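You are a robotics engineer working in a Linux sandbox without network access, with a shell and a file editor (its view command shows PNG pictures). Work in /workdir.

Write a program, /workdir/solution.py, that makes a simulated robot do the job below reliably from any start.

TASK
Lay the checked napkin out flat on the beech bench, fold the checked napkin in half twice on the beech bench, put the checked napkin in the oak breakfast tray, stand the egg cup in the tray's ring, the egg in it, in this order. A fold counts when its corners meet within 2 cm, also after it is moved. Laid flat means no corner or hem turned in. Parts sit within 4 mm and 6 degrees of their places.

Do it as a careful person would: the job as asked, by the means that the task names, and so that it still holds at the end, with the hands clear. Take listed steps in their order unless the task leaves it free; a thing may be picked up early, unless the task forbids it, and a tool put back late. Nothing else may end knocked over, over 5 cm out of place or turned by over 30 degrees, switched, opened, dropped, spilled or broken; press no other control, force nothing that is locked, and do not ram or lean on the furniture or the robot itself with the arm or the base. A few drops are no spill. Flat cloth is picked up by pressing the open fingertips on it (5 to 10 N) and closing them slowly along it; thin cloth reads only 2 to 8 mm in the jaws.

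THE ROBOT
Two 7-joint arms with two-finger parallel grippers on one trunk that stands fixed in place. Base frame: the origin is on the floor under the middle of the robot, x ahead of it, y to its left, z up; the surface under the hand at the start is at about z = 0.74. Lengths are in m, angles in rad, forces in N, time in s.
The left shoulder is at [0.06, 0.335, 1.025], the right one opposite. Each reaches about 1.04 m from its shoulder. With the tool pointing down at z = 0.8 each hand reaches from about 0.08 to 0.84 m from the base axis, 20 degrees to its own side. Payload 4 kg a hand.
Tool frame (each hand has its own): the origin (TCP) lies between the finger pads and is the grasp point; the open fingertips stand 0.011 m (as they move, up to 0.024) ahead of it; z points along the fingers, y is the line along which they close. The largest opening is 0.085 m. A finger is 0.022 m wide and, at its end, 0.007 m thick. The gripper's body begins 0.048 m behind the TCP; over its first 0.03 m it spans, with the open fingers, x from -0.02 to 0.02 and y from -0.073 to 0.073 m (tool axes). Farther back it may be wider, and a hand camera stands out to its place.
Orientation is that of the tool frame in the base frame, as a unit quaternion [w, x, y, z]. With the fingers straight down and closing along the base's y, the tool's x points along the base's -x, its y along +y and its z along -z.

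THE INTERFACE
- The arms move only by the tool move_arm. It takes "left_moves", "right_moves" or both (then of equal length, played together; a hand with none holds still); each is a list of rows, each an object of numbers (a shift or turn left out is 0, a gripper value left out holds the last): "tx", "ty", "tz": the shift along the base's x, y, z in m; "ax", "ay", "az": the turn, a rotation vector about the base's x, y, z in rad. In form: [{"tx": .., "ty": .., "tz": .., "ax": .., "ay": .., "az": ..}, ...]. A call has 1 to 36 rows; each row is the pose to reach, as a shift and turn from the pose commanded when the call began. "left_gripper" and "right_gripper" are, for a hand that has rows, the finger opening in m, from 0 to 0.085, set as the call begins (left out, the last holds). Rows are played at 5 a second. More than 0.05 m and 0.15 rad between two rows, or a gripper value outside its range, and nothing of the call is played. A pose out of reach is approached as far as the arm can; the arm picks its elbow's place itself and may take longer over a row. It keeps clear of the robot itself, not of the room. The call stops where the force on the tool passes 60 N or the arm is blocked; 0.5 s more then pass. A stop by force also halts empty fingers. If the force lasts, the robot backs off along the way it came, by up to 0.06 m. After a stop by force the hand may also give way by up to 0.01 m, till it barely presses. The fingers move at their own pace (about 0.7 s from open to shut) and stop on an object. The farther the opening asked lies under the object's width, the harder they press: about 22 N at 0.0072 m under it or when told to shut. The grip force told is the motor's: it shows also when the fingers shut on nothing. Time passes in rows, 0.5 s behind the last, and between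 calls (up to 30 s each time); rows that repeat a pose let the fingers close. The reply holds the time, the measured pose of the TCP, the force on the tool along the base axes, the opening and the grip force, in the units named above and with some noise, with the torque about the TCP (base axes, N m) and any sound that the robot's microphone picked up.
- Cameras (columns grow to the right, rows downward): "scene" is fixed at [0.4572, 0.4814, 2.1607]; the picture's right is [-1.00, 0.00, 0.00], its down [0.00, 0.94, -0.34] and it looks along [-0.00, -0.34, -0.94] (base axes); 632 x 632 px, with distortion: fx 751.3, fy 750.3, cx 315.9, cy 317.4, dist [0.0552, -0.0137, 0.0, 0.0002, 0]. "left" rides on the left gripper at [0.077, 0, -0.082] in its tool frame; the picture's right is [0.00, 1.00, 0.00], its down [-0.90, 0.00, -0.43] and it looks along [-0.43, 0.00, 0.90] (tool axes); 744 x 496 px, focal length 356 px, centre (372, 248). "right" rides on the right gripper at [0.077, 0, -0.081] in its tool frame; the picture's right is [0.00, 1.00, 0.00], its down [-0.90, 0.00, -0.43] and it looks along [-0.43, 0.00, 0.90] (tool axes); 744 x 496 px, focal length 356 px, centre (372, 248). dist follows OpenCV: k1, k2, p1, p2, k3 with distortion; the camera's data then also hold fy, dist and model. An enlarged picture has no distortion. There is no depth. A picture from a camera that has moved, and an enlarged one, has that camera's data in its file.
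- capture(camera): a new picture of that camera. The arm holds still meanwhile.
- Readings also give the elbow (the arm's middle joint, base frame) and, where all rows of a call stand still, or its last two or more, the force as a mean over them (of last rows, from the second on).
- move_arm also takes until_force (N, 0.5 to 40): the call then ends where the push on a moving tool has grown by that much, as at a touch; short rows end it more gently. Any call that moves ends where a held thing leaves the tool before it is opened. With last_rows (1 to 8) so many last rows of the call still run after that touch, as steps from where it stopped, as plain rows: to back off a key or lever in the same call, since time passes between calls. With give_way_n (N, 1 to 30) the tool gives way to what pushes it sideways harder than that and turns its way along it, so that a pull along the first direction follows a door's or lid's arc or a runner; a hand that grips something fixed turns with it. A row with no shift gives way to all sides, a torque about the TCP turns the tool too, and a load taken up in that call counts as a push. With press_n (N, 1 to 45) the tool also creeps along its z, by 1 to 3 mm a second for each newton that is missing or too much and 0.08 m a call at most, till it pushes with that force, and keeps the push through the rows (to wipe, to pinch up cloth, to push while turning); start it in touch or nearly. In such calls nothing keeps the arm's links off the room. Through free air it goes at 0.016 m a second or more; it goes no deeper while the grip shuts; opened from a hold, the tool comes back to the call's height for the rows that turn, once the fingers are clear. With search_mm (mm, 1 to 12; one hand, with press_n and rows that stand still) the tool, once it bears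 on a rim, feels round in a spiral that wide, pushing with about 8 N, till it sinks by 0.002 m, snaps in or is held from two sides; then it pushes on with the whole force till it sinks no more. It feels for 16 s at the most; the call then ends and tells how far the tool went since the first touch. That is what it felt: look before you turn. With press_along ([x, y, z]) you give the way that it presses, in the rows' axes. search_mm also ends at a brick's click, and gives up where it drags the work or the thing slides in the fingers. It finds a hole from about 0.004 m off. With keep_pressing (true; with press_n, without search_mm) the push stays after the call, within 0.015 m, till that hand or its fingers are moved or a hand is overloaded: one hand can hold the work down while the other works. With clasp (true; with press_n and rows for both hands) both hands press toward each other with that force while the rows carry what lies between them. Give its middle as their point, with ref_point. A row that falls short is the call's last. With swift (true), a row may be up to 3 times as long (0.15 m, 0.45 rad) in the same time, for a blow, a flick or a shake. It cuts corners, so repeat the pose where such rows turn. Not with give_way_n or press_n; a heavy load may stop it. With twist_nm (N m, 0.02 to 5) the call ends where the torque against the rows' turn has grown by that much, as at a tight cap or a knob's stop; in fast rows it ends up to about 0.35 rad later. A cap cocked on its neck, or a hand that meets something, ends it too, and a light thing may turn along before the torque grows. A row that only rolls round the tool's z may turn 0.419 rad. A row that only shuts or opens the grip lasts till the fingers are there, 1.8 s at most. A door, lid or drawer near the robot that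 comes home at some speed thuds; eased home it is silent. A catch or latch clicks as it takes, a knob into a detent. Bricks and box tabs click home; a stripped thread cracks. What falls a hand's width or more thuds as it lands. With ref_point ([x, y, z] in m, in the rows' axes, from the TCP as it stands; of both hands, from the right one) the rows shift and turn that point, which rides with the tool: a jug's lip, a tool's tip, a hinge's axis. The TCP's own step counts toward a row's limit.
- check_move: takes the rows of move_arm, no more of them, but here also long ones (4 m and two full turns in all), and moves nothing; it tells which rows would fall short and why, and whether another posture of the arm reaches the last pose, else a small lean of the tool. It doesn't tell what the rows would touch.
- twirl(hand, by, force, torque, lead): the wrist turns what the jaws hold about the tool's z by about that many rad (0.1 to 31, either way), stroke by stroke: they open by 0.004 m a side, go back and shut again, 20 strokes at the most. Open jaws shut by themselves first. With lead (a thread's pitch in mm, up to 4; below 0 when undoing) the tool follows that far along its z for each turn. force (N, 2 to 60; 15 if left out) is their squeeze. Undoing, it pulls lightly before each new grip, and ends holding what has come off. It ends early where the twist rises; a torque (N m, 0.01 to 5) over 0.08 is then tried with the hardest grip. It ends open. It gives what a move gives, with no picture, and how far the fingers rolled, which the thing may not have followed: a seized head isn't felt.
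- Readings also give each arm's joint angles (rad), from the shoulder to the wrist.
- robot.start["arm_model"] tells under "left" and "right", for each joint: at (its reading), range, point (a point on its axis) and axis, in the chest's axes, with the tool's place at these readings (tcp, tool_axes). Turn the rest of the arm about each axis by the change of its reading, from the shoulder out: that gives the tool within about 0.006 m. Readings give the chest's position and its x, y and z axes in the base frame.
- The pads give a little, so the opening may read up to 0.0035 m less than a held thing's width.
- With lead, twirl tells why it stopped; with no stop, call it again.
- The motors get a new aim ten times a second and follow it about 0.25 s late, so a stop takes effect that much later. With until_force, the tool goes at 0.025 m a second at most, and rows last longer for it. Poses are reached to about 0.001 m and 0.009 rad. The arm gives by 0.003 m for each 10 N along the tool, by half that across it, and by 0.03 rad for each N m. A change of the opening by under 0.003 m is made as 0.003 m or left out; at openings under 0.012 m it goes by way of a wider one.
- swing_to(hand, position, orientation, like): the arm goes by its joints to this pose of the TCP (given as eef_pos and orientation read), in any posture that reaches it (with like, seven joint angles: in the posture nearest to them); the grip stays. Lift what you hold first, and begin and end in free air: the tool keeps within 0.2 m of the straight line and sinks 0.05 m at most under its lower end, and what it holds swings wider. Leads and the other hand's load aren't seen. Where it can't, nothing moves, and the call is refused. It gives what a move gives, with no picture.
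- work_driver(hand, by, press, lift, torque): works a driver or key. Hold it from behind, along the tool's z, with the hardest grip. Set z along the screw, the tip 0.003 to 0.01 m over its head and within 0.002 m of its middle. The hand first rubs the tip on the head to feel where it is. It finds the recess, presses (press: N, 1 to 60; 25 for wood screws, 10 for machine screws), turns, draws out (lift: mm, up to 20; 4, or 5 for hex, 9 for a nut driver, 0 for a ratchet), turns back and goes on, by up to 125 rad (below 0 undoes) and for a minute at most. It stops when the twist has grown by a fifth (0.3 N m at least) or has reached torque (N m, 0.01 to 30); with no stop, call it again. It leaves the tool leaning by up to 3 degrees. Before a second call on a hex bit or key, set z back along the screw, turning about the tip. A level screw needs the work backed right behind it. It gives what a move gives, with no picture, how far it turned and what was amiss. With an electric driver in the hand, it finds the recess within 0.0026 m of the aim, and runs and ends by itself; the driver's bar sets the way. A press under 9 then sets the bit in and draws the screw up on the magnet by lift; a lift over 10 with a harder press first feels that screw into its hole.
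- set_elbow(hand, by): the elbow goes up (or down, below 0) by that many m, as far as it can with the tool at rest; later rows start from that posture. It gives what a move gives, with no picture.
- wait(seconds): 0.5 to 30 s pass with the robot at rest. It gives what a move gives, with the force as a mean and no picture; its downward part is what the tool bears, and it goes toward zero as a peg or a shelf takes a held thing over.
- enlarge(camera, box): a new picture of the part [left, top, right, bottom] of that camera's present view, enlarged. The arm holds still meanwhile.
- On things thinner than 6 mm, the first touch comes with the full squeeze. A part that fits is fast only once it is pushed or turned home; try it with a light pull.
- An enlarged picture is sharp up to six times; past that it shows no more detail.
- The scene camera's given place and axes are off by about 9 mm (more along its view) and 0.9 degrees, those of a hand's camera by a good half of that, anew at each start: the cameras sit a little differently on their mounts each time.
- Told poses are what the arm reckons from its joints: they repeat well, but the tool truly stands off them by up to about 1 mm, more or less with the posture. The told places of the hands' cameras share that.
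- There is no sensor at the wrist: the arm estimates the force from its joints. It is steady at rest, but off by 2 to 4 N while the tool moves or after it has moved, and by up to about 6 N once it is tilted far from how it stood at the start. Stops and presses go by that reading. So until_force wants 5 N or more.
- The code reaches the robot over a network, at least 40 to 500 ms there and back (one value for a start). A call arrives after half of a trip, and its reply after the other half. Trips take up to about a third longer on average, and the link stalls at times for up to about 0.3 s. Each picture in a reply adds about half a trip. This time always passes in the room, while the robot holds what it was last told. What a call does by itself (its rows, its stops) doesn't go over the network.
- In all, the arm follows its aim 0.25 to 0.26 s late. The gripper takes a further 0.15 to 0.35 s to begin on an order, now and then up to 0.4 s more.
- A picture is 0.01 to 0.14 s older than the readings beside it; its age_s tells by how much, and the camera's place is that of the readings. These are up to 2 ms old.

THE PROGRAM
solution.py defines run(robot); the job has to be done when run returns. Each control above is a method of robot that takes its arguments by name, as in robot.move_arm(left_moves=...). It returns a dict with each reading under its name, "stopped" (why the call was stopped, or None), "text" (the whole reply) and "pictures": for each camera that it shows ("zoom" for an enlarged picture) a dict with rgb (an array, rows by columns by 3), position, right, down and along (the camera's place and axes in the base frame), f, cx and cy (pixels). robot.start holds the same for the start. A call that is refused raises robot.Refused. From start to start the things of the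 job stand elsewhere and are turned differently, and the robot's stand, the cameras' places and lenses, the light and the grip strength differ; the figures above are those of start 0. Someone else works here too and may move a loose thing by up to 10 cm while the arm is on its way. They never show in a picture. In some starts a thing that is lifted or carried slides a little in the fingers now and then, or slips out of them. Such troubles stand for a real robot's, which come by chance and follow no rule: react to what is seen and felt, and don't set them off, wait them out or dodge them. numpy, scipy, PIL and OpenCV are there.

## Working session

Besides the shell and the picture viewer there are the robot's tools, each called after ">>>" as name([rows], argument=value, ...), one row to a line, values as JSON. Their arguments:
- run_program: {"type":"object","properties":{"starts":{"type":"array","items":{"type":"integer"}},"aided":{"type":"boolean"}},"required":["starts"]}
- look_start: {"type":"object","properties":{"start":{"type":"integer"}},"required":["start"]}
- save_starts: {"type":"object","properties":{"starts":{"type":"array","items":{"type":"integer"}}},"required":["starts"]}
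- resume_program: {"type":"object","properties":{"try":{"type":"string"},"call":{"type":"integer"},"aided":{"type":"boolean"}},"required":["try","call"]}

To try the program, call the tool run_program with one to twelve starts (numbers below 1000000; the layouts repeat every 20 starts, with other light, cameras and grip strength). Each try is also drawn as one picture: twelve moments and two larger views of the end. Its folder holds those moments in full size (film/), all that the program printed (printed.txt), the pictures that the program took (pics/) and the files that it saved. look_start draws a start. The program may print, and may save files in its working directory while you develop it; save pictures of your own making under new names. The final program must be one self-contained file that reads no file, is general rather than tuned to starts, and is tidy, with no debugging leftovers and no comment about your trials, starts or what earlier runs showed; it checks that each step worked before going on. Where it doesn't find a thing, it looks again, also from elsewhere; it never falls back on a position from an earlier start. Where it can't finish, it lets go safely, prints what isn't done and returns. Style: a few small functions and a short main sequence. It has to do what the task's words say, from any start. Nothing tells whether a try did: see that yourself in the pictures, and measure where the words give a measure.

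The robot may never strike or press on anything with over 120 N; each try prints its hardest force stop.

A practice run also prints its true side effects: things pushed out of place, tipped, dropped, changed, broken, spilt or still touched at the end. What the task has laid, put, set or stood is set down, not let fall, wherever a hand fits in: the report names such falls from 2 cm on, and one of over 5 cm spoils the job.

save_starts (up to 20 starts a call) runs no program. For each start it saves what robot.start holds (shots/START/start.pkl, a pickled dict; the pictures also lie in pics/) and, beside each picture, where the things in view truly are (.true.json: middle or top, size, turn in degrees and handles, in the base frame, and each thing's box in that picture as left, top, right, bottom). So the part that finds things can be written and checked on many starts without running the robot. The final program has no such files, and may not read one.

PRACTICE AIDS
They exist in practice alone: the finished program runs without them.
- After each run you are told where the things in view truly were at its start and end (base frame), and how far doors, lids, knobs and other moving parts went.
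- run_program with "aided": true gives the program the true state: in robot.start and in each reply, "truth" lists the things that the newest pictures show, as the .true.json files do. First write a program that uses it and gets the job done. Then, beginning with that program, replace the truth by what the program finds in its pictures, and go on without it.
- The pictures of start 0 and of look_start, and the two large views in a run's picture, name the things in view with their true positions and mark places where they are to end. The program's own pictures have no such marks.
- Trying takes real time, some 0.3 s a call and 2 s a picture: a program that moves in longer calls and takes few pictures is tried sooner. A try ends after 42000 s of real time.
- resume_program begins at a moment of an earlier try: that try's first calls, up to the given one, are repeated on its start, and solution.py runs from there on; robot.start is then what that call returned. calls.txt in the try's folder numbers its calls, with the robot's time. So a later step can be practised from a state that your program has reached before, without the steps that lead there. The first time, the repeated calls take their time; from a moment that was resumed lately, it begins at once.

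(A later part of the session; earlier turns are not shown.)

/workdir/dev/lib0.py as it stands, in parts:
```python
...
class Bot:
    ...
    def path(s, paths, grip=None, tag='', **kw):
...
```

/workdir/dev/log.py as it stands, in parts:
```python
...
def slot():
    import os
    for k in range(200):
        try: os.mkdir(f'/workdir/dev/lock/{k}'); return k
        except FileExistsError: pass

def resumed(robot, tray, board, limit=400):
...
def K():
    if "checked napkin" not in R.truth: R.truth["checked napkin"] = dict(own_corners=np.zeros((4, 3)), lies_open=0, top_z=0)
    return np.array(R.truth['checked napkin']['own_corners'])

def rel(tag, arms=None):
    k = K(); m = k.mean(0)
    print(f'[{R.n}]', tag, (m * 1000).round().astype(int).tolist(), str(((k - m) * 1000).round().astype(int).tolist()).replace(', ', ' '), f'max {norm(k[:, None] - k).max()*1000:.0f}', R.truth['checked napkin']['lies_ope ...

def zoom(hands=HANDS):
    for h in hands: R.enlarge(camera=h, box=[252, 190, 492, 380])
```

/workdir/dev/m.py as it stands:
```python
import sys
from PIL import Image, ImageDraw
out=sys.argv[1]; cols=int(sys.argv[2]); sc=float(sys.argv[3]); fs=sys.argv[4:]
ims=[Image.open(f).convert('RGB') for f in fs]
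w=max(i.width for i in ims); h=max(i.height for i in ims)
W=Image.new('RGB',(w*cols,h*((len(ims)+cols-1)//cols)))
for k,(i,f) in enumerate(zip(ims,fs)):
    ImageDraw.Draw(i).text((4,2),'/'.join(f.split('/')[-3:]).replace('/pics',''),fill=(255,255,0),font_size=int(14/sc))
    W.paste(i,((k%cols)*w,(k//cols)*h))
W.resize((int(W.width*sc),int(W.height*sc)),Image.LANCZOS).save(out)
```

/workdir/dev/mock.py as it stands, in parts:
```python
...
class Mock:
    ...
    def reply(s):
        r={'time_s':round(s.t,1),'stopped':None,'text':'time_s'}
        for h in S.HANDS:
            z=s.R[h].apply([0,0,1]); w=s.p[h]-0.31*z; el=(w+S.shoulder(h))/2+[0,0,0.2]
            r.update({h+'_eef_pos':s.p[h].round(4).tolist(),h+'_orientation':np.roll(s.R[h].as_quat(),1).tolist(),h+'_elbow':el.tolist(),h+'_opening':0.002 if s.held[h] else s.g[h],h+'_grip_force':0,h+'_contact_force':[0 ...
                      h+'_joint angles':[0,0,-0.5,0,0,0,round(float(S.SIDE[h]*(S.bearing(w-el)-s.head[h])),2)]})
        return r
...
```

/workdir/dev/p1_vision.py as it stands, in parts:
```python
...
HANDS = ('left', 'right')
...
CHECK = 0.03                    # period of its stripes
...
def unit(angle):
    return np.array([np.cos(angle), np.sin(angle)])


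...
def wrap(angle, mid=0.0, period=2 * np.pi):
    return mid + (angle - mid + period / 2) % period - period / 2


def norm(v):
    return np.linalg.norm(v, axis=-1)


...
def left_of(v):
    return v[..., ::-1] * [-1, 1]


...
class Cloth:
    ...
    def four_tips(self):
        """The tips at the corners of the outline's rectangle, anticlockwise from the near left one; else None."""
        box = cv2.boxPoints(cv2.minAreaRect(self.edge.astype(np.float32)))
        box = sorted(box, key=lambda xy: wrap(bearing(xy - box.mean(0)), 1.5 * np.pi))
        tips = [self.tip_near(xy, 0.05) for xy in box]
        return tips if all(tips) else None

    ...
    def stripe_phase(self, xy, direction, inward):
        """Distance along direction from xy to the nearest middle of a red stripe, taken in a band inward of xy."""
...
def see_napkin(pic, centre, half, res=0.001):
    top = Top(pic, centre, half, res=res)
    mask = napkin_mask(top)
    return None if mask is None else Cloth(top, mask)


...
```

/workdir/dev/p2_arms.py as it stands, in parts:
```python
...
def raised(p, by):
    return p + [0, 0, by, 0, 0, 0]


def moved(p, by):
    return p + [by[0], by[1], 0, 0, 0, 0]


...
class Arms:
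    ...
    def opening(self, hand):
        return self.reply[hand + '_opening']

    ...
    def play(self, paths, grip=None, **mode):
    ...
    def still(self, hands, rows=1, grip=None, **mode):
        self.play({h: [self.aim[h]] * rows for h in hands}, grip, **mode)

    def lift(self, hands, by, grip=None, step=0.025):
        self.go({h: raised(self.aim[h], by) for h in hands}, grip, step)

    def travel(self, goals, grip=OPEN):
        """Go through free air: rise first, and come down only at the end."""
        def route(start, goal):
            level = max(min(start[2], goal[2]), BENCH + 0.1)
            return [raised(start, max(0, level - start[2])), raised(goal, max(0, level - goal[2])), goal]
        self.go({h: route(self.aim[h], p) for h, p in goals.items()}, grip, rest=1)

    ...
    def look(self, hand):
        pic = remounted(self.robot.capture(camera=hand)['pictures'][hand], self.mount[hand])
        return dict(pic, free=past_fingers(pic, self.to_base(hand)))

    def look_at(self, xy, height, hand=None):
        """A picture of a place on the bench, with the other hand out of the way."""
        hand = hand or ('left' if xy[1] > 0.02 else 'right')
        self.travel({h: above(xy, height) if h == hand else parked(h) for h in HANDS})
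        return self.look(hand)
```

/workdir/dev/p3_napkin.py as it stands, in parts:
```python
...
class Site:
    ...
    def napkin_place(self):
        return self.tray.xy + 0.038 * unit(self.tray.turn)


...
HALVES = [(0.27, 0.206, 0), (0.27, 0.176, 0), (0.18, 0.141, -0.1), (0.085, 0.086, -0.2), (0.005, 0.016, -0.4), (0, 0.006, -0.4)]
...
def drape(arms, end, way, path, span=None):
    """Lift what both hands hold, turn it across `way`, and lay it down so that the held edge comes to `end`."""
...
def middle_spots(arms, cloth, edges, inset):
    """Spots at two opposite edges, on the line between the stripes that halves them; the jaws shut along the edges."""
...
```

View /tmp/a.png

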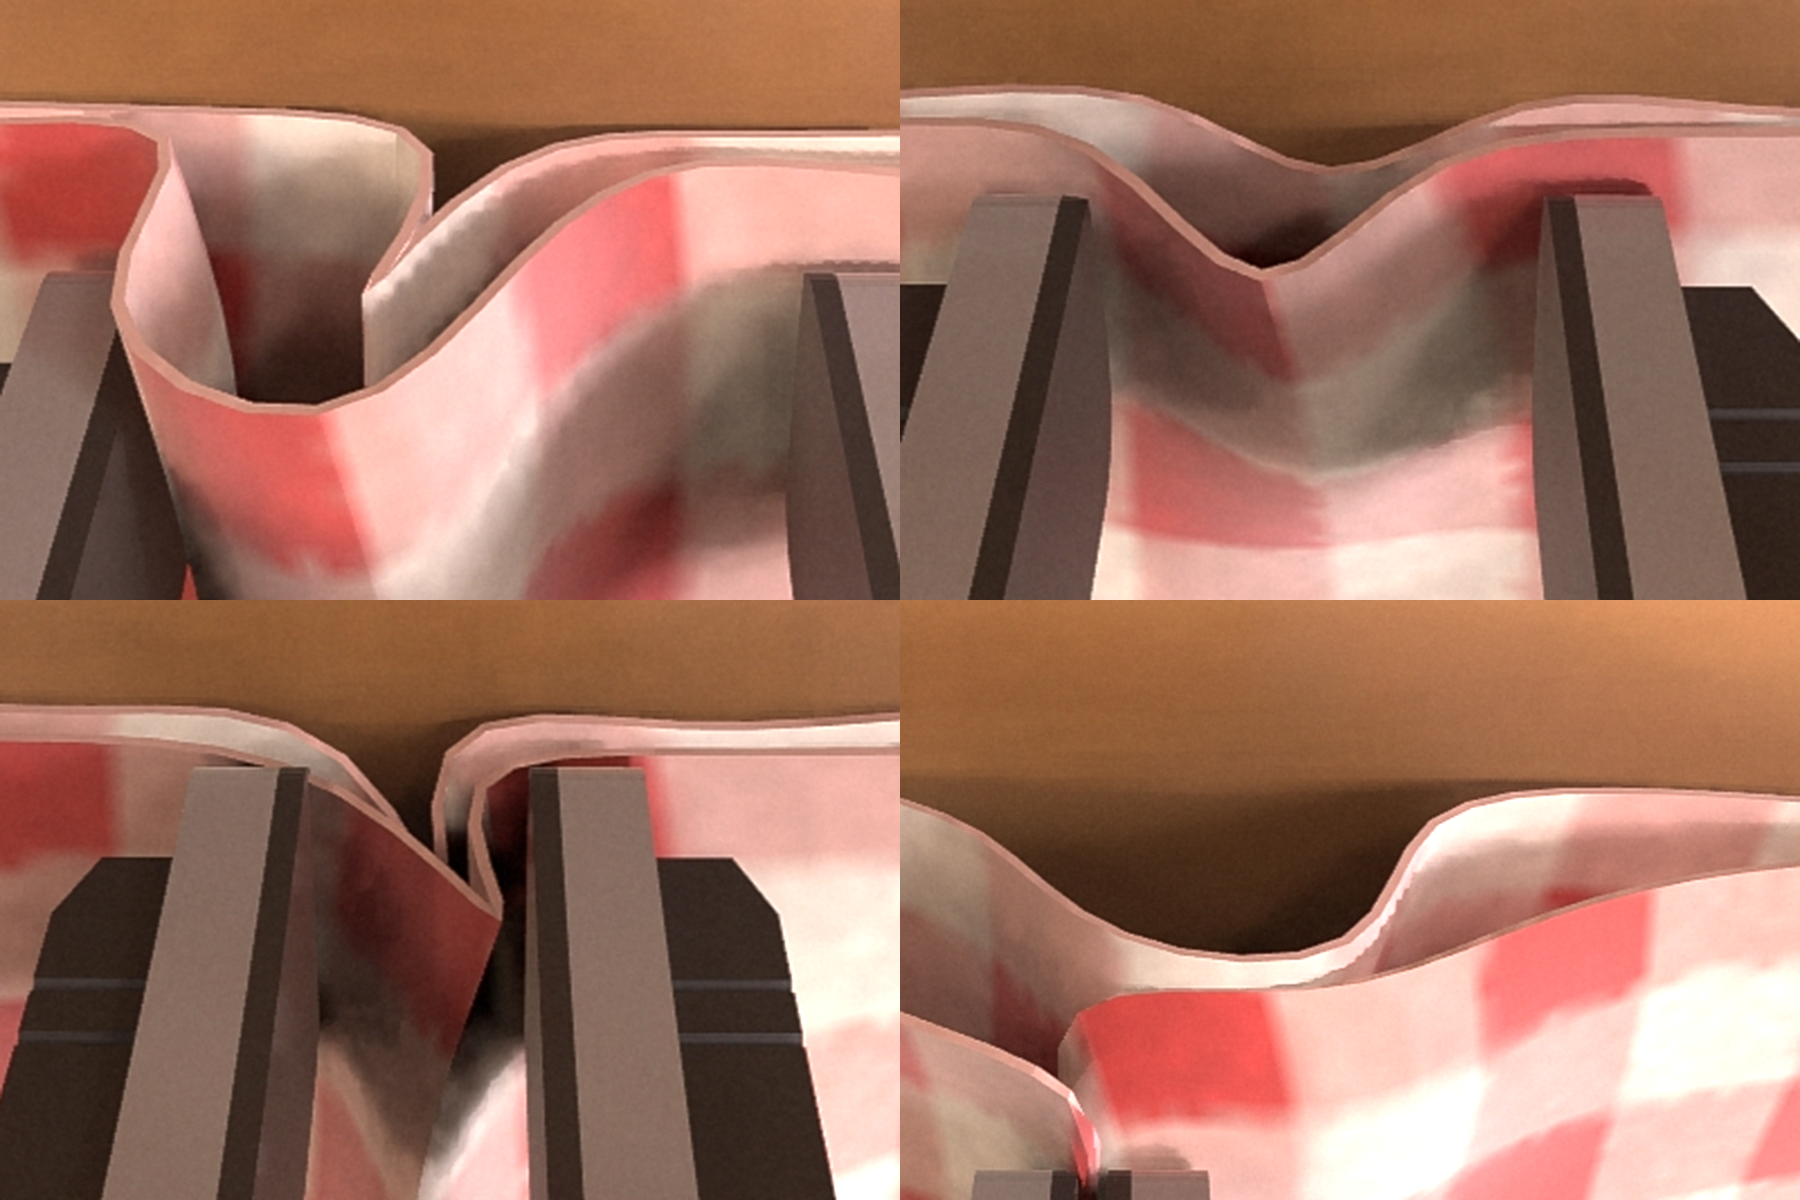

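```bash
cd /workdir; cat > dev/x5.py <<'EOF'

def tell(tag, arms, K0, hands=('right',)):
    zoom(hands); print(tag, str(((K() - K0)[:, :2] * 1000).round().astype(int).tolist()).replace(', ', ' '), [(arms.opening(h), arms.reply[h + '_grip_force']) for h in HANDS], R.truth['checked napkin']['top_z'])

def rolled(p, roll, inset):
    inward = -unit(p[3])
    return np.r_[p[:2] + (inset - 0.016) * inward, p[2] + 0.011 * abs(roll), p[3], roll * inward]

def grab(arms, spots, o, roll, inset):
    K0 = K(); spots['right'] = rolled(spots['right'], roll, inset)
    arms.go({h: raised(p, 0.012) for h, p in spots.items()}, rest=1)
    for h in HANDS:
        view = see_napkin(arms.look(h), spots[h][:2], 0.1, 0.0005); out = unit(spots[h][3]); way = left_of(out)
        red = view.stripe_phase(spots[h][:2] - 0.008 * out, way, -out); shift = wrap(red - CHECK / 4, 0, CHECK / 2)
        edge = view.edge[norm(view.edge - spots[h][:2]) < 0.022]; d = np.median((edge - spots[h][:2]) @ out)
        print(h, f'shift {1000 * shift * way[1]:.1f} edge at {1000 * d:.1f}'); spots[h] = moved(spots[h], shift * way)
    arms.go({h: raised(p, 0.012) for h, p in spots.items()}, o, rest=2); arms.go(spots); arms.still(spots, 4, press_n=9); zoom()
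    for i in (2, 1, 0):
        arms.still(spots, 1, i / 3 * o, press_n=9); tell(round(i / 3 * o, 3), arms, K0)
    arms.lift(spots, 0.003); arms.still(spots, 3); tell('unloaded', arms, K0, ())
    weak = [h for h in HANDS if arms.reply[h + '_grip_force'] < 12]
    if weak: arms.still(weak, 1, 0.001); tell('again', arms, K0); arms.still(weak, 1, 0.0); tell('again 0', arms, K0, ())
    arms.lift(spots, 0.03, 0.0, 0.015); tell('up', arms, K0)

def run(robot):
    arms, site = resumed(robot, (0.403, 0.373, -0.007), (0.309, -0.287, -0.147)); k = slot()
    v = {0: (0.029, 0.03, 0.014), 1: (0.029, 0.2, 0.011), 2: (0.033, 0.2, 0.011)}[k]; print('variant', k, v)
    cloth = see_napkin(arms.look('left'), (0.46, 0.03), 0.3)
    nl, nr, fr, fl = cloth.four_tips()
    grab(arms, middle_spots(arms, cloth, {'left': (fr, fl), 'right': (nl, nr)}, 0.016), *v)
    go = arms.go
    def told(*a, **kw):
        go(*a, **kw); arms.look('right'); rel('drape', arms); arms.go = go
    arms.go = told
    drape(arms, np.array([site.napkin_place()[0], site.y + 0.15]), unit(np.pi / 2), HALVES)
    arms.look_at(np.array([0.44, 0.1]), 0.22); rel('fold 2')
EOF
cat dev/p1_vision.py dev/p2_arms.py dev/p3_napkin.py dev/log.py dev/x5.py > solution.py; rm -rf dev/lock/*; python3 -c "import solution"
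```

```text
(no output)
```

>>> resume_program(try="027_start14", call=68, aided=true)

```text
start 14: the program ran to its end; ended at 203 s after 35 calls; force stops 0; side effects: none; picture: runs/055_start14/film.png
truly, at the start (base frame, m): checked napkin middle [0.579, -0.349, 0.758], its own corners [[0.608, -0.276, 0.745], [0.68, -0.346, 0.743], [0.608, -0.473, 0.741], [0.411, -0.302, 0.741]], 30% lying open; beech bench top [0.585, 0.19, 0.74], turned -90.0 degrees; oak breakfast tray top [0.443, 0.37, 0.746], turned -90.0 degrees; egg cup middle [0.299, -0.333, 0.771], turned -8.0 degrees; boiled egg middle [0.312, -0.244, 0.777], turned -8.0 degrees; oak breakfast tray middle [0.405, 0.37, 0.751], turned -90.0 degrees; egg board middle [0.305, -0.288, 0.752], turned -8.0 degrees
truly, at the end (base frame, m): checked napkin middle [0.469, 0.079, 0.746], its own corners [[0.355, 0.009, 0.753], [0.36, 0.015, 0.747], [0.403, -0.033, 0.741], [0.451, -0.048, 0.741]], 31% lying open; beech bench top [0.585, 0.19, 0.74], turned -90.0 degrees; oak breakfast tray top [0.443, 0.37, 0.746], turned -90.0 degrees; egg cup middle [0.299, -0.333, 0.771], turned -8.0 degrees; boiled egg middle [0.312, -0.244, 0.777], turned -8.0 degrees; oak breakfast tray middle [0.405, 0.37, 0.751], turned -90.0 degrees; egg board middle [0.305, -0.288, 0.752], turned -8.0 degrees
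variant 0 (0.029, 0.03, 0.014)
left shift -0.7 edge at 16.8
right shift 0.4 edge at 13.7
0.019 [[0 6] [1 -3] [1 -3] [0 6]] [(0.0178, 1.4), (0.0199, 1.2)] 0.75
0.01 [[0 11] [2 -8] [3 -3] [4 7]] [(0.0084, 2.2), (0.0109, 1.8)] 0.753
0.0 [[1 17] [4 -13] [8 -5] [8 7]] [(0.0021, 14.0), (0.0024, 3.3)] 0.756
unloaded [[1 17] [3 -13] [8 -5] [8 7]] [(0.0021, 14.2), (0.0024, 3.2)] 0.756
again [[1 17] [3 -13] [8 -5] [8 7]] [(0.0021, 14.2), (0.0024, 3.0)] 0.756
again 0 [[1 17] [3 -13] [8 -5] [8 7]] [(0.0021, 14.1), (0.0024, 3.6)] 0.756
up [[1 23] [0 -20] [8 -7] [10 12]] [(0.0021, 13.9), (0.0024, 2.9)] 0.782
[30] drape [392, -97, 758] [[-39 -5 13] [-31 4 20] [8 44 -17] [62 -42 -17]] max 111 0.1 0.958 [0.0021, 0.0024]
[35] fold 2 [392, -14, 746] [[-37 23 7] [-32 29 1] [11 -19 -5] [59 -34 -5]] max 112 0.31 0.77
```

>>> resume_program(try="027_start14", call=68, aided=true)

```text
start 14: the program ran to its end; ended at 203 s after 35 calls; force stops 0; side effects: none; picture: runs/056_start14/film.png
truly, at the start (base frame, m): checked napkin middle [0.579, -0.349, 0.758], its own corners [[0.608, -0.276, 0.745], [0.68, -0.346, 0.743], [0.608, -0.473, 0.741], [0.411, -0.302, 0.741]], 30% lying open; beech bench top [0.585, 0.19, 0.74], turned -90.0 degrees; oak breakfast tray top [0.443, 0.37, 0.746], turned -90.0 degrees; egg cup middle [0.299, -0.333, 0.771], turned -8.0 degrees; boiled egg middle [0.312, -0.244, 0.777], turned -8.0 degrees; oak breakfast tray middle [0.405, 0.37, 0.751], turned -90.0 degrees; egg board middle [0.305, -0.288, 0.752], turned -8.0 degrees
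truly, at the end (base frame, m): checked napkin middle [0.477, 0.076, 0.749], its own corners [[0.349, 0.011, 0.75], [0.371, 0.02, 0.743], [0.446, 0.046, 0.742], [0.494, -0.057, 0.741]], 31% lying open; beech bench top [0.585, 0.19, 0.74], turned -90.0 degrees; oak breakfast tray top [0.443, 0.37, 0.746], turned -90.0 degrees; egg cup middle [0.299, -0.333, 0.771], turned -8.0 degrees; boiled egg middle [0.312, -0.244, 0.777], turned -8.0 degrees; oak breakfast tray middle [0.405, 0.37, 0.751], turned -90.0 degrees; egg board middle [0.305, -0.288, 0.752], turned -8.0 degrees
variant 1 (0.029, 0.2, 0.011)
left shift -0.6 edge at 16.9
right shift 0.2 edge at 11.2
0.019 [[0 5] [2 -3] [2 -3] [0 5]] [(0.0178, 1.7), (0.0199, 1.8)] 0.749
0.01 [[-5 16] [2 -8] [3 -5] [2 7]] [(0.0091, 3.3), (0.0115, 3.9)] 0.755
0.0 [[-6 23] [6 -12] [8 -5] [6 8]] [(0.0021, 10.0), (0.0032, 4.4)] 0.757
unloaded [[-6 23] [6 -12] [8 -5] [6 8]] [(0.0021, 10.0), (0.0028, 3.9)] 0.757
again [[-6 23] [6 -12] [8 -5] [6 8]] [(0.0021, 9.6), (0.0028, 3.6)] 0.757
again 0 [[-6 23] [6 -12] [8 -5] [6 8]] [(0.0021, 10.3), (0.0028, 4.1)] 0.757
up [[-4 23] [1 -19] [7 -7] [7 9]] [(0.0021, 9.8), (0.0018, 28.1)] 0.781
[30] drape [410, -81, 759] [[-65 -14 17] [-48 -5 18] [58 71 -18] [56 -51 -18]] max 154 0.11 0.958 [0.0021, 0.0018]
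[35] fold 2 [415, 5, 744] [[-66 6 6] [-44 15 -1] [31 41 -2] [79 -62 -3]] max 160 0.31 0.775
```

```bash
cd /workdir; python3 dev/m.py /tmp/a.png 4 0.6 $(for r in 055 056; do ls runs/${r}_start14/pics/*zoom.png | sed -n '2,5p'; done) $(ls runs/054_start14/pics/*zoom.png | sed -n '4,7p')
```

```text
(no output)
```

View /tmp/a.png

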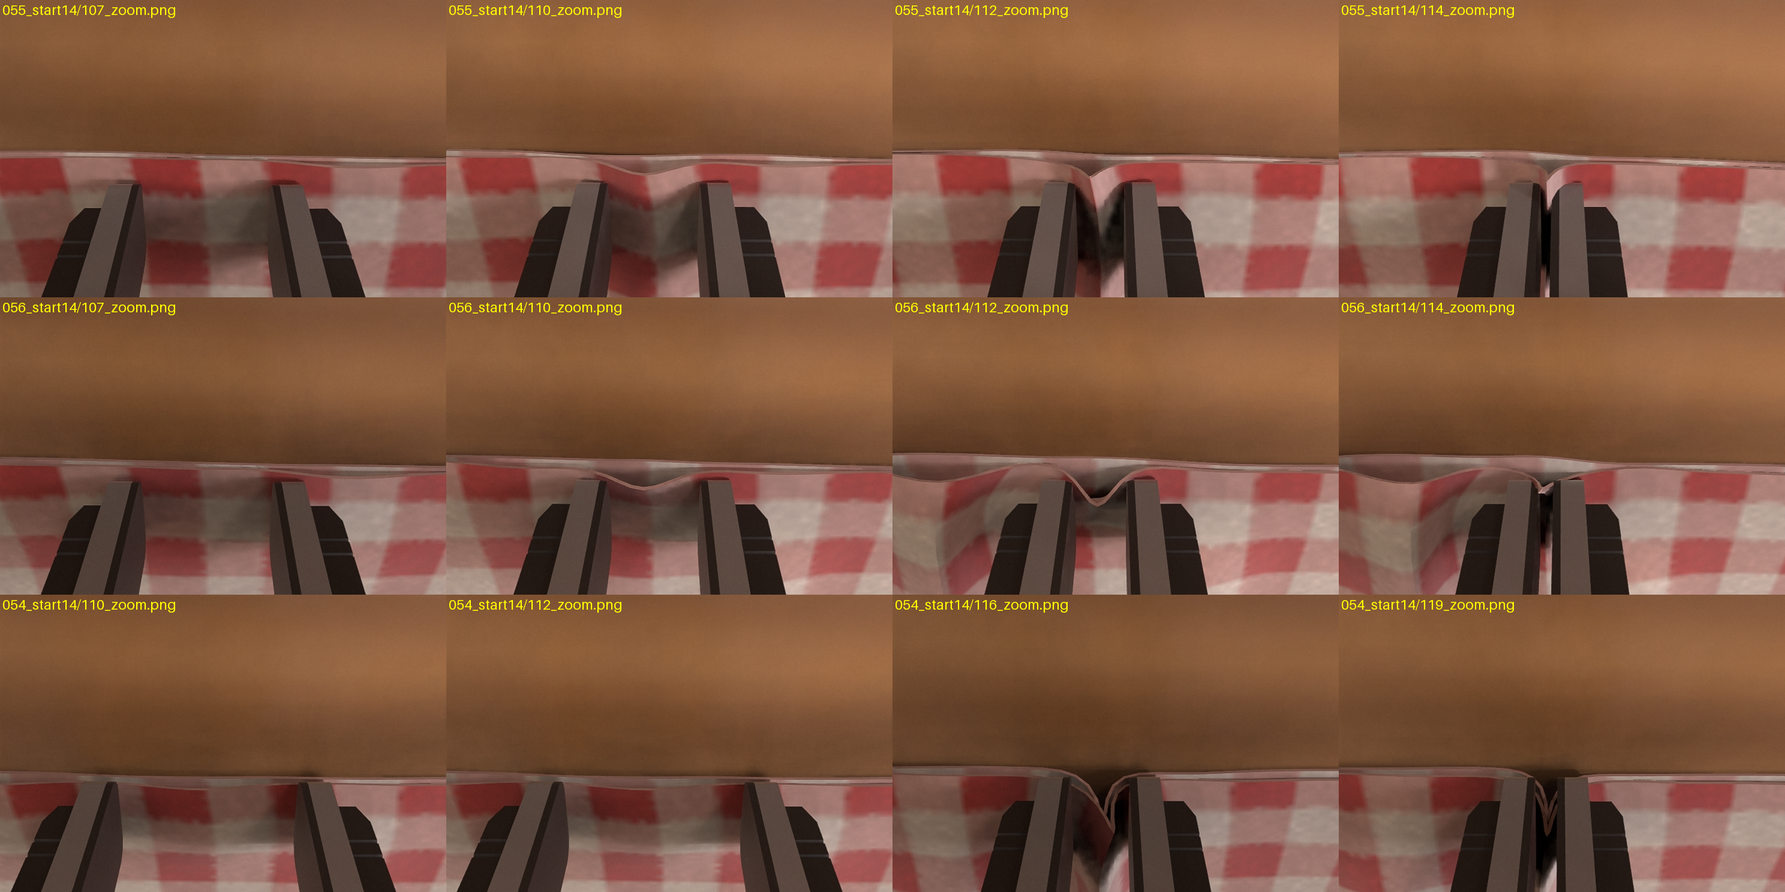

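```bash
cd /workdir; grep -v NAPKIN runs/055_start14/log.txt | grep " l \[" | sed -E "s/real=[0-9]+//; s/ l \[.*\| r/ r/" | cut -c1-200 | sed -n 3,9p; python3 - <<'EOF'
import json,numpy as np,cv2,sys,glob
sys.path.insert(0,'.'); import solution as S
fs=sorted(glob.glob('runs/055_start14/pics/*right.png')); print(fs)
print(open(fs[-2].replace('.png','.json')).read()[:600])
EOF
python3 dev/m.py /tmp/a.png 2 1.2 $(ls runs/055_start14/pics/*right.png | tail -2 | head -1) $(ls runs/055_start14/pics/*zoom.png | sed -n '2p')
```

```text
[8] grab>go t=157.6  {'left_moves': 4, 'right_moves': 4}  r [0.3768, 0.0326, 0.7807] F[2.5, -1.0, 1.6] o0.0851 g0.0 q7 1.342
[11] grab>go t=160.1  {'left_moves': 3, 'right_moves': 3, 'left_gripper': 0.029, 'right_gripper': 0.029}  r [0.3772, 0.0331, 0.7808] F[2.1, -0.7, 0.9] o0.029 g0.1 q7 1.344
[12] grab>go t=160.9  {'left_moves': 1, 'right_moves': 1}  r [0.3772, 0.0325, 0.768] F[2.6, -1.5, 1.2] o0.029 g0.2 q7 1.33
[13] grab>still t=162.4  {'left_moves': 4, 'right_moves': 4, 'press_n': 9}  r [0.3775, 0.0335, 0.7657] F[2.3, -3.0, 9.1] o0.0297 g0.3 q7 1.33
[16] grab>still t=164.0  {'left_moves': 1, 'right_moves': 1, 'press_n': 9, 'left_gripper': 0.019333333333333334, 'right_gripper': 0.019333333333333334}  r [0.3773, 0.0346, 0.7663] F[3.1, -2.3, 9.0] o0
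[18] grab>still t=165.6  {'left_moves': 1, 'right_moves': 1, 'press_n': 9, 'left_gripper': 0.009666666666666667, 'right_gripper': 0.009666666666666667}  r [0.3773, 0.0342, 0.7665] F[1.9, -2.2, 10.4] o
[20] grab>still t=171.5  {'left_moves': 1, 'right_moves': 1, 'press_n': 9, 'left_gripper': 0.0, 'right_gripper': 0.0}  r [0.3781, 0.0343, 0.7663] F[2.6, -0.9, 10.2] o0.0024 g3.3 q7 1.337
['runs/055_start14/pics/094_right.png', 'runs/055_start14/pics/099_right.png', 'runs/055_start14/pics/102_right.png', 'runs/055_start14/pics/125_right.png']
{"position": [0.2984, 0.0322, 0.8603], "right": [-0.0093, 1.0, -0.0029], "down": [0.8884, 0.0095, 0.459], "along": [0.459, 0.0017, -0.8885], "f": 355.8, "cx": 372.0, "cy": 248.0, "age_s": 0.02}
```

View /tmp/a.png

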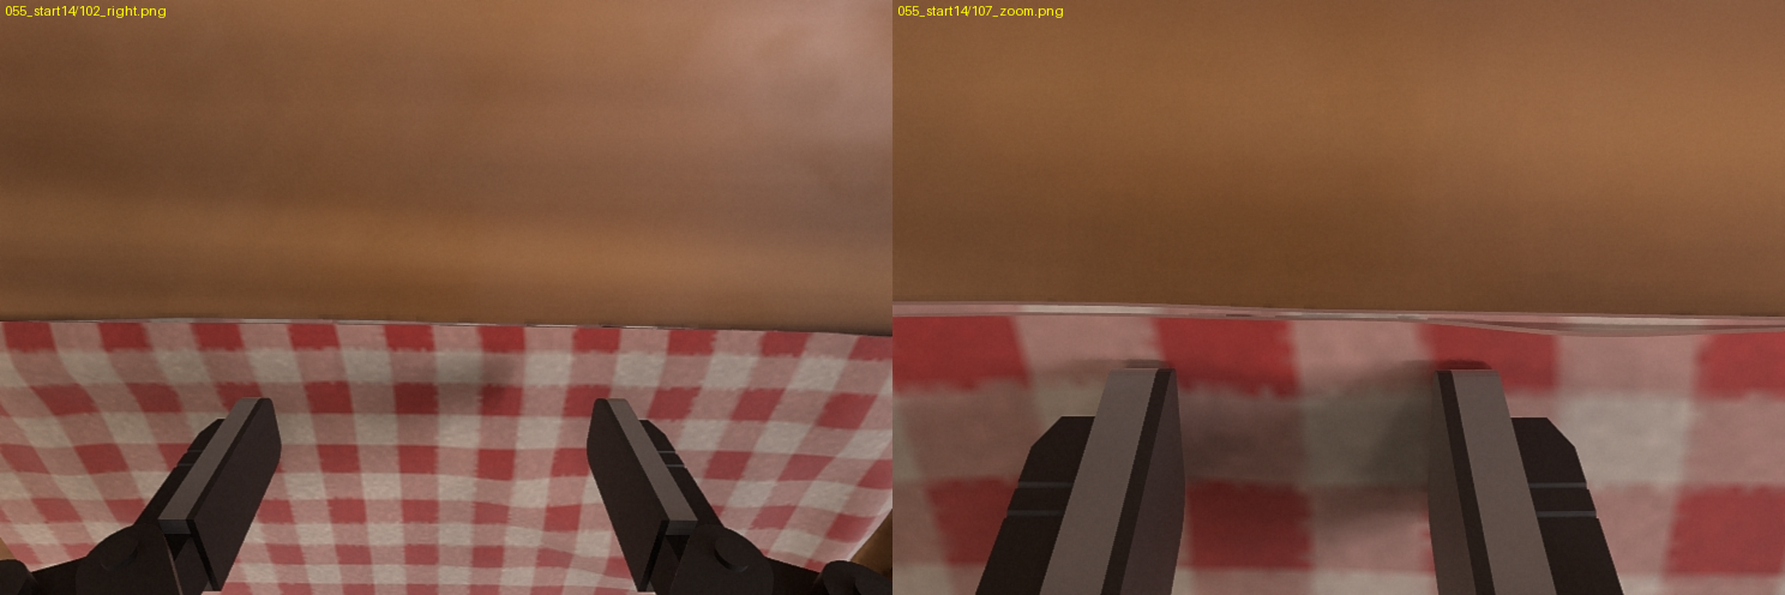

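```bash
cd /workdir; cat > dev/x5.py <<'EOF'

def tell(tag, arms, K0, hands=('right',)):
    zoom(hands); print(tag, str(((K() - K0)[:, :2] * 1000).round().astype(int).tolist()).replace(', ', ' '), [(arms.opening(h), arms.reply[h + '_grip_force']) for h in HANDS], R.truth['checked napkin']['top_z'])

def rolled(p, roll, inset):
    inward = -unit(p[3])
    return np.r_[p[:2] + (inset - 0.016) * inward, p[2] + 0.011 * abs(roll), p[3], roll * inward]

def grab(arms, spots, o, roll, inset, n, rows, step, press):
    K0 = K(); spots['right'] = rolled(spots['right'], roll, inset); out = unit(spots['left'][3])
    arms.travel({h: raised(p, 0.03) for h, p in spots.items()}, o); arms.go(spots); arms.still(spots, 4, press_n=press)
    arms.play({h: [moved(arms.aim[h], s * out) for s in (0.005, 0.01)] for h in spots}, press_n=press); tell('drawn', arms, K0)
    for i in range(n - 1, -1, -1):
        arms.play({h: [moved(arms.aim[h], (s + 1) * step * out) for s in range(rows)] for h in spots}, i / n * o, press_n=press)
        if n < 6 or i % 2 == 0: tell(round(i / n * o, 3), arms, K0)
    arms.lift(spots, 0.03, 0.0, 0.015); tell('up', arms, K0, HANDS)

def run(robot):
    arms, site = resumed(robot, (0.403, 0.373, -0.007), (0.309, -0.287, -0.147)); k = slot()
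    v = {0: (0.039, 0.05, 0.014, 6, 2, 0.004, 8), 1: (0.039, 0.05, 0.014, 1, 5, 0.01, 8), 2: (0.039, 0.15, 0.012, 3, 3, 0.005, 8)}[k]; print('variant', k, v)
    cloth = see_napkin(arms.look('left'), (0.46, 0.03), 0.3)
    nl, nr, fr, fl = cloth.four_tips()
    grab(arms, middle_spots(arms, cloth, {'left': (fr, fl), 'right': (nl, nr)}, 0.016), *v)
    go = arms.go
    def told(*a, **kw):
        go(*a, **kw); arms.look('right'); rel('drape', arms); arms.go = go
    arms.go = told
    drape(arms, np.array([site.napkin_place()[0], site.y + 0.15]), unit(np.pi / 2), HALVES)
    arms.look_at(np.array([0.44, 0.1]), 0.22); rel('fold 2')
EOF
cat dev/p1_vision.py dev/p2_arms.py dev/p3_napkin.py dev/log.py dev/x5.py > solution.py; rm -rf dev/lock/*; python3 -c "import solution"
```

```text
(no output)
```

>>> resume_program(try="027_start14", call=68, aided=true)

```text
start 14: the program ran to its end; ended at 189 s after 31 calls; force stops 0; side effects: none; picture: runs/057_start14/film.png
truly, at the start (base frame, m): checked napkin middle [0.579, -0.349, 0.758], its own corners [[0.608, -0.276, 0.745], [0.68, -0.346, 0.743], [0.608, -0.473, 0.741], [0.411, -0.302, 0.741]], 30% lying open; beech bench top [0.585, 0.19, 0.74], turned -90.0 degrees; oak breakfast tray top [0.443, 0.37, 0.746], turned -90.0 degrees; egg cup middle [0.299, -0.333, 0.771], turned -8.0 degrees; boiled egg middle [0.312, -0.244, 0.777], turned -8.0 degrees; oak breakfast tray middle [0.405, 0.37, 0.751], turned -90.0 degrees; egg board middle [0.305, -0.288, 0.752], turned -8.0 degrees
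truly, at the end (base frame, m): checked napkin middle [0.454, 0.089, 0.747], its own corners [[0.35, 0.009, 0.751], [0.35, 0.025, 0.748], [0.467, -0.028, 0.741], [0.438, -0.035, 0.743]], 28% lying open; beech bench top [0.585, 0.19, 0.74], turned -90.0 degrees; oak breakfast tray top [0.443, 0.37, 0.746], turned -90.0 degrees; egg cup middle [0.299, -0.333, 0.771], turned -8.0 degrees; boiled egg middle [0.312, -0.244, 0.777], turned -8.0 degrees; oak breakfast tray middle [0.405, 0.37, 0.751], turned -90.0 degrees; egg board middle [0.305, -0.288, 0.752], turned -8.0 degrees
variant 0 (0.039, 0.05, 0.014, 6, 2, 0.004, 8)
drawn [[4 4] [7 -2] [7 -2] [4 4]] [(0.0399, 1.1), (0.0395, 0.4)] 0.749
0.026 [[20 11] [24 -7] [24 -7] [20 11]] [(0.0262, 0.4), (0.0259, 1.6)] 0.754
0.013 [[37 16] [42 -14] [46 -7] [37 15]] [(0.0123, 0.4), (0.0129, 0.9)] 0.759
0.0 [[53 20] [57 -18] [62 -8] [54 18]] [(0.0028, 27.8), (0.0021, 23.5)] 0.76
up [[56 22] [58 -21] [63 -10] [57 20]] [(0.0028, 27.7), (0.0021, 23.6)] 0.783
[26] drape [391, -82, 761] [[-44 -19 14] [-38 13 24] [49 29 -20] [35 -23 -20]] max 110 0.07 0.961 [0.0028, 0.0021]
[31] fold 2 [401, -7, 746] [[-51 16 5] [-51 32 2] [66 -21 -5] [37 -28 -3]] max 129 0.28 0.773
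```

>>> resume_program(try="027_start14", call=68, aided=true)

```text
start 14: the program ran to its end; ended at 182 s after 24 calls; force stops 0; side effects: none; picture: runs/058_start14/film.png
truly, at the start (base frame, m): checked napkin middle [0.579, -0.349, 0.758], its own corners [[0.608, -0.276, 0.745], [0.68, -0.346, 0.743], [0.608, -0.473, 0.741], [0.411, -0.302, 0.741]], 30% lying open; beech bench top [0.585, 0.19, 0.74], turned -90.0 degrees; oak breakfast tray top [0.443, 0.37, 0.746], turned -90.0 degrees; egg cup middle [0.299, -0.333, 0.771], turned -8.0 degrees; boiled egg middle [0.312, -0.244, 0.777], turned -8.0 degrees; oak breakfast tray middle [0.405, 0.37, 0.751], turned -90.0 degrees; egg board middle [0.305, -0.288, 0.752], turned -8.0 degrees
truly, at the end (base frame, m): checked napkin middle [0.458, 0.088, 0.746], its own corners [[0.351, 0.008, 0.751], [0.351, 0.026, 0.748], [0.487, 0.006, 0.741], [0.444, -0.042, 0.742]], 29% lying open; beech bench top [0.585, 0.19, 0.74], turned -90.0 degrees; oak breakfast tray top [0.443, 0.37, 0.746], turned -90.0 degrees; egg cup middle [0.299, -0.333, 0.771], turned -8.0 degrees; boiled egg middle [0.312, -0.244, 0.777], turned -8.0 degrees; oak breakfast tray middle [0.405, 0.37, 0.751], turned -90.0 degrees; egg board middle [0.305, -0.288, 0.752], turned -8.0 degrees
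variant 1 (0.039, 0.05, 0.014, 1, 5, 0.01, 8)
drawn [[4 4] [6 -3] [6 -2] [4 4]] [(0.0399, 1.3), (0.0395, 0.4)] 0.749
0.0 [[54 20] [56 -18] [56 -16] [53 20]] [(0.0038, 8.4), (0.0028, 4.6)] 0.759
up [[58 21] [56 -21] [56 -18] [59 20]] [(0.0038, 7.6), (0.0024, 3.8)] 0.783
[19] drape [393, -87, 760] [[-44 -16 14] [-39 -1 23] [46 38 -19] [38 -21 -19]] max 110 0.07 0.961 [0.0038, 0.0024]
[24] fold 2 [408, -1, 746] [[-57 8 5] [-57 26 2] [79 7 -5] [36 -42 -4]] max 138 0.29 0.769
```

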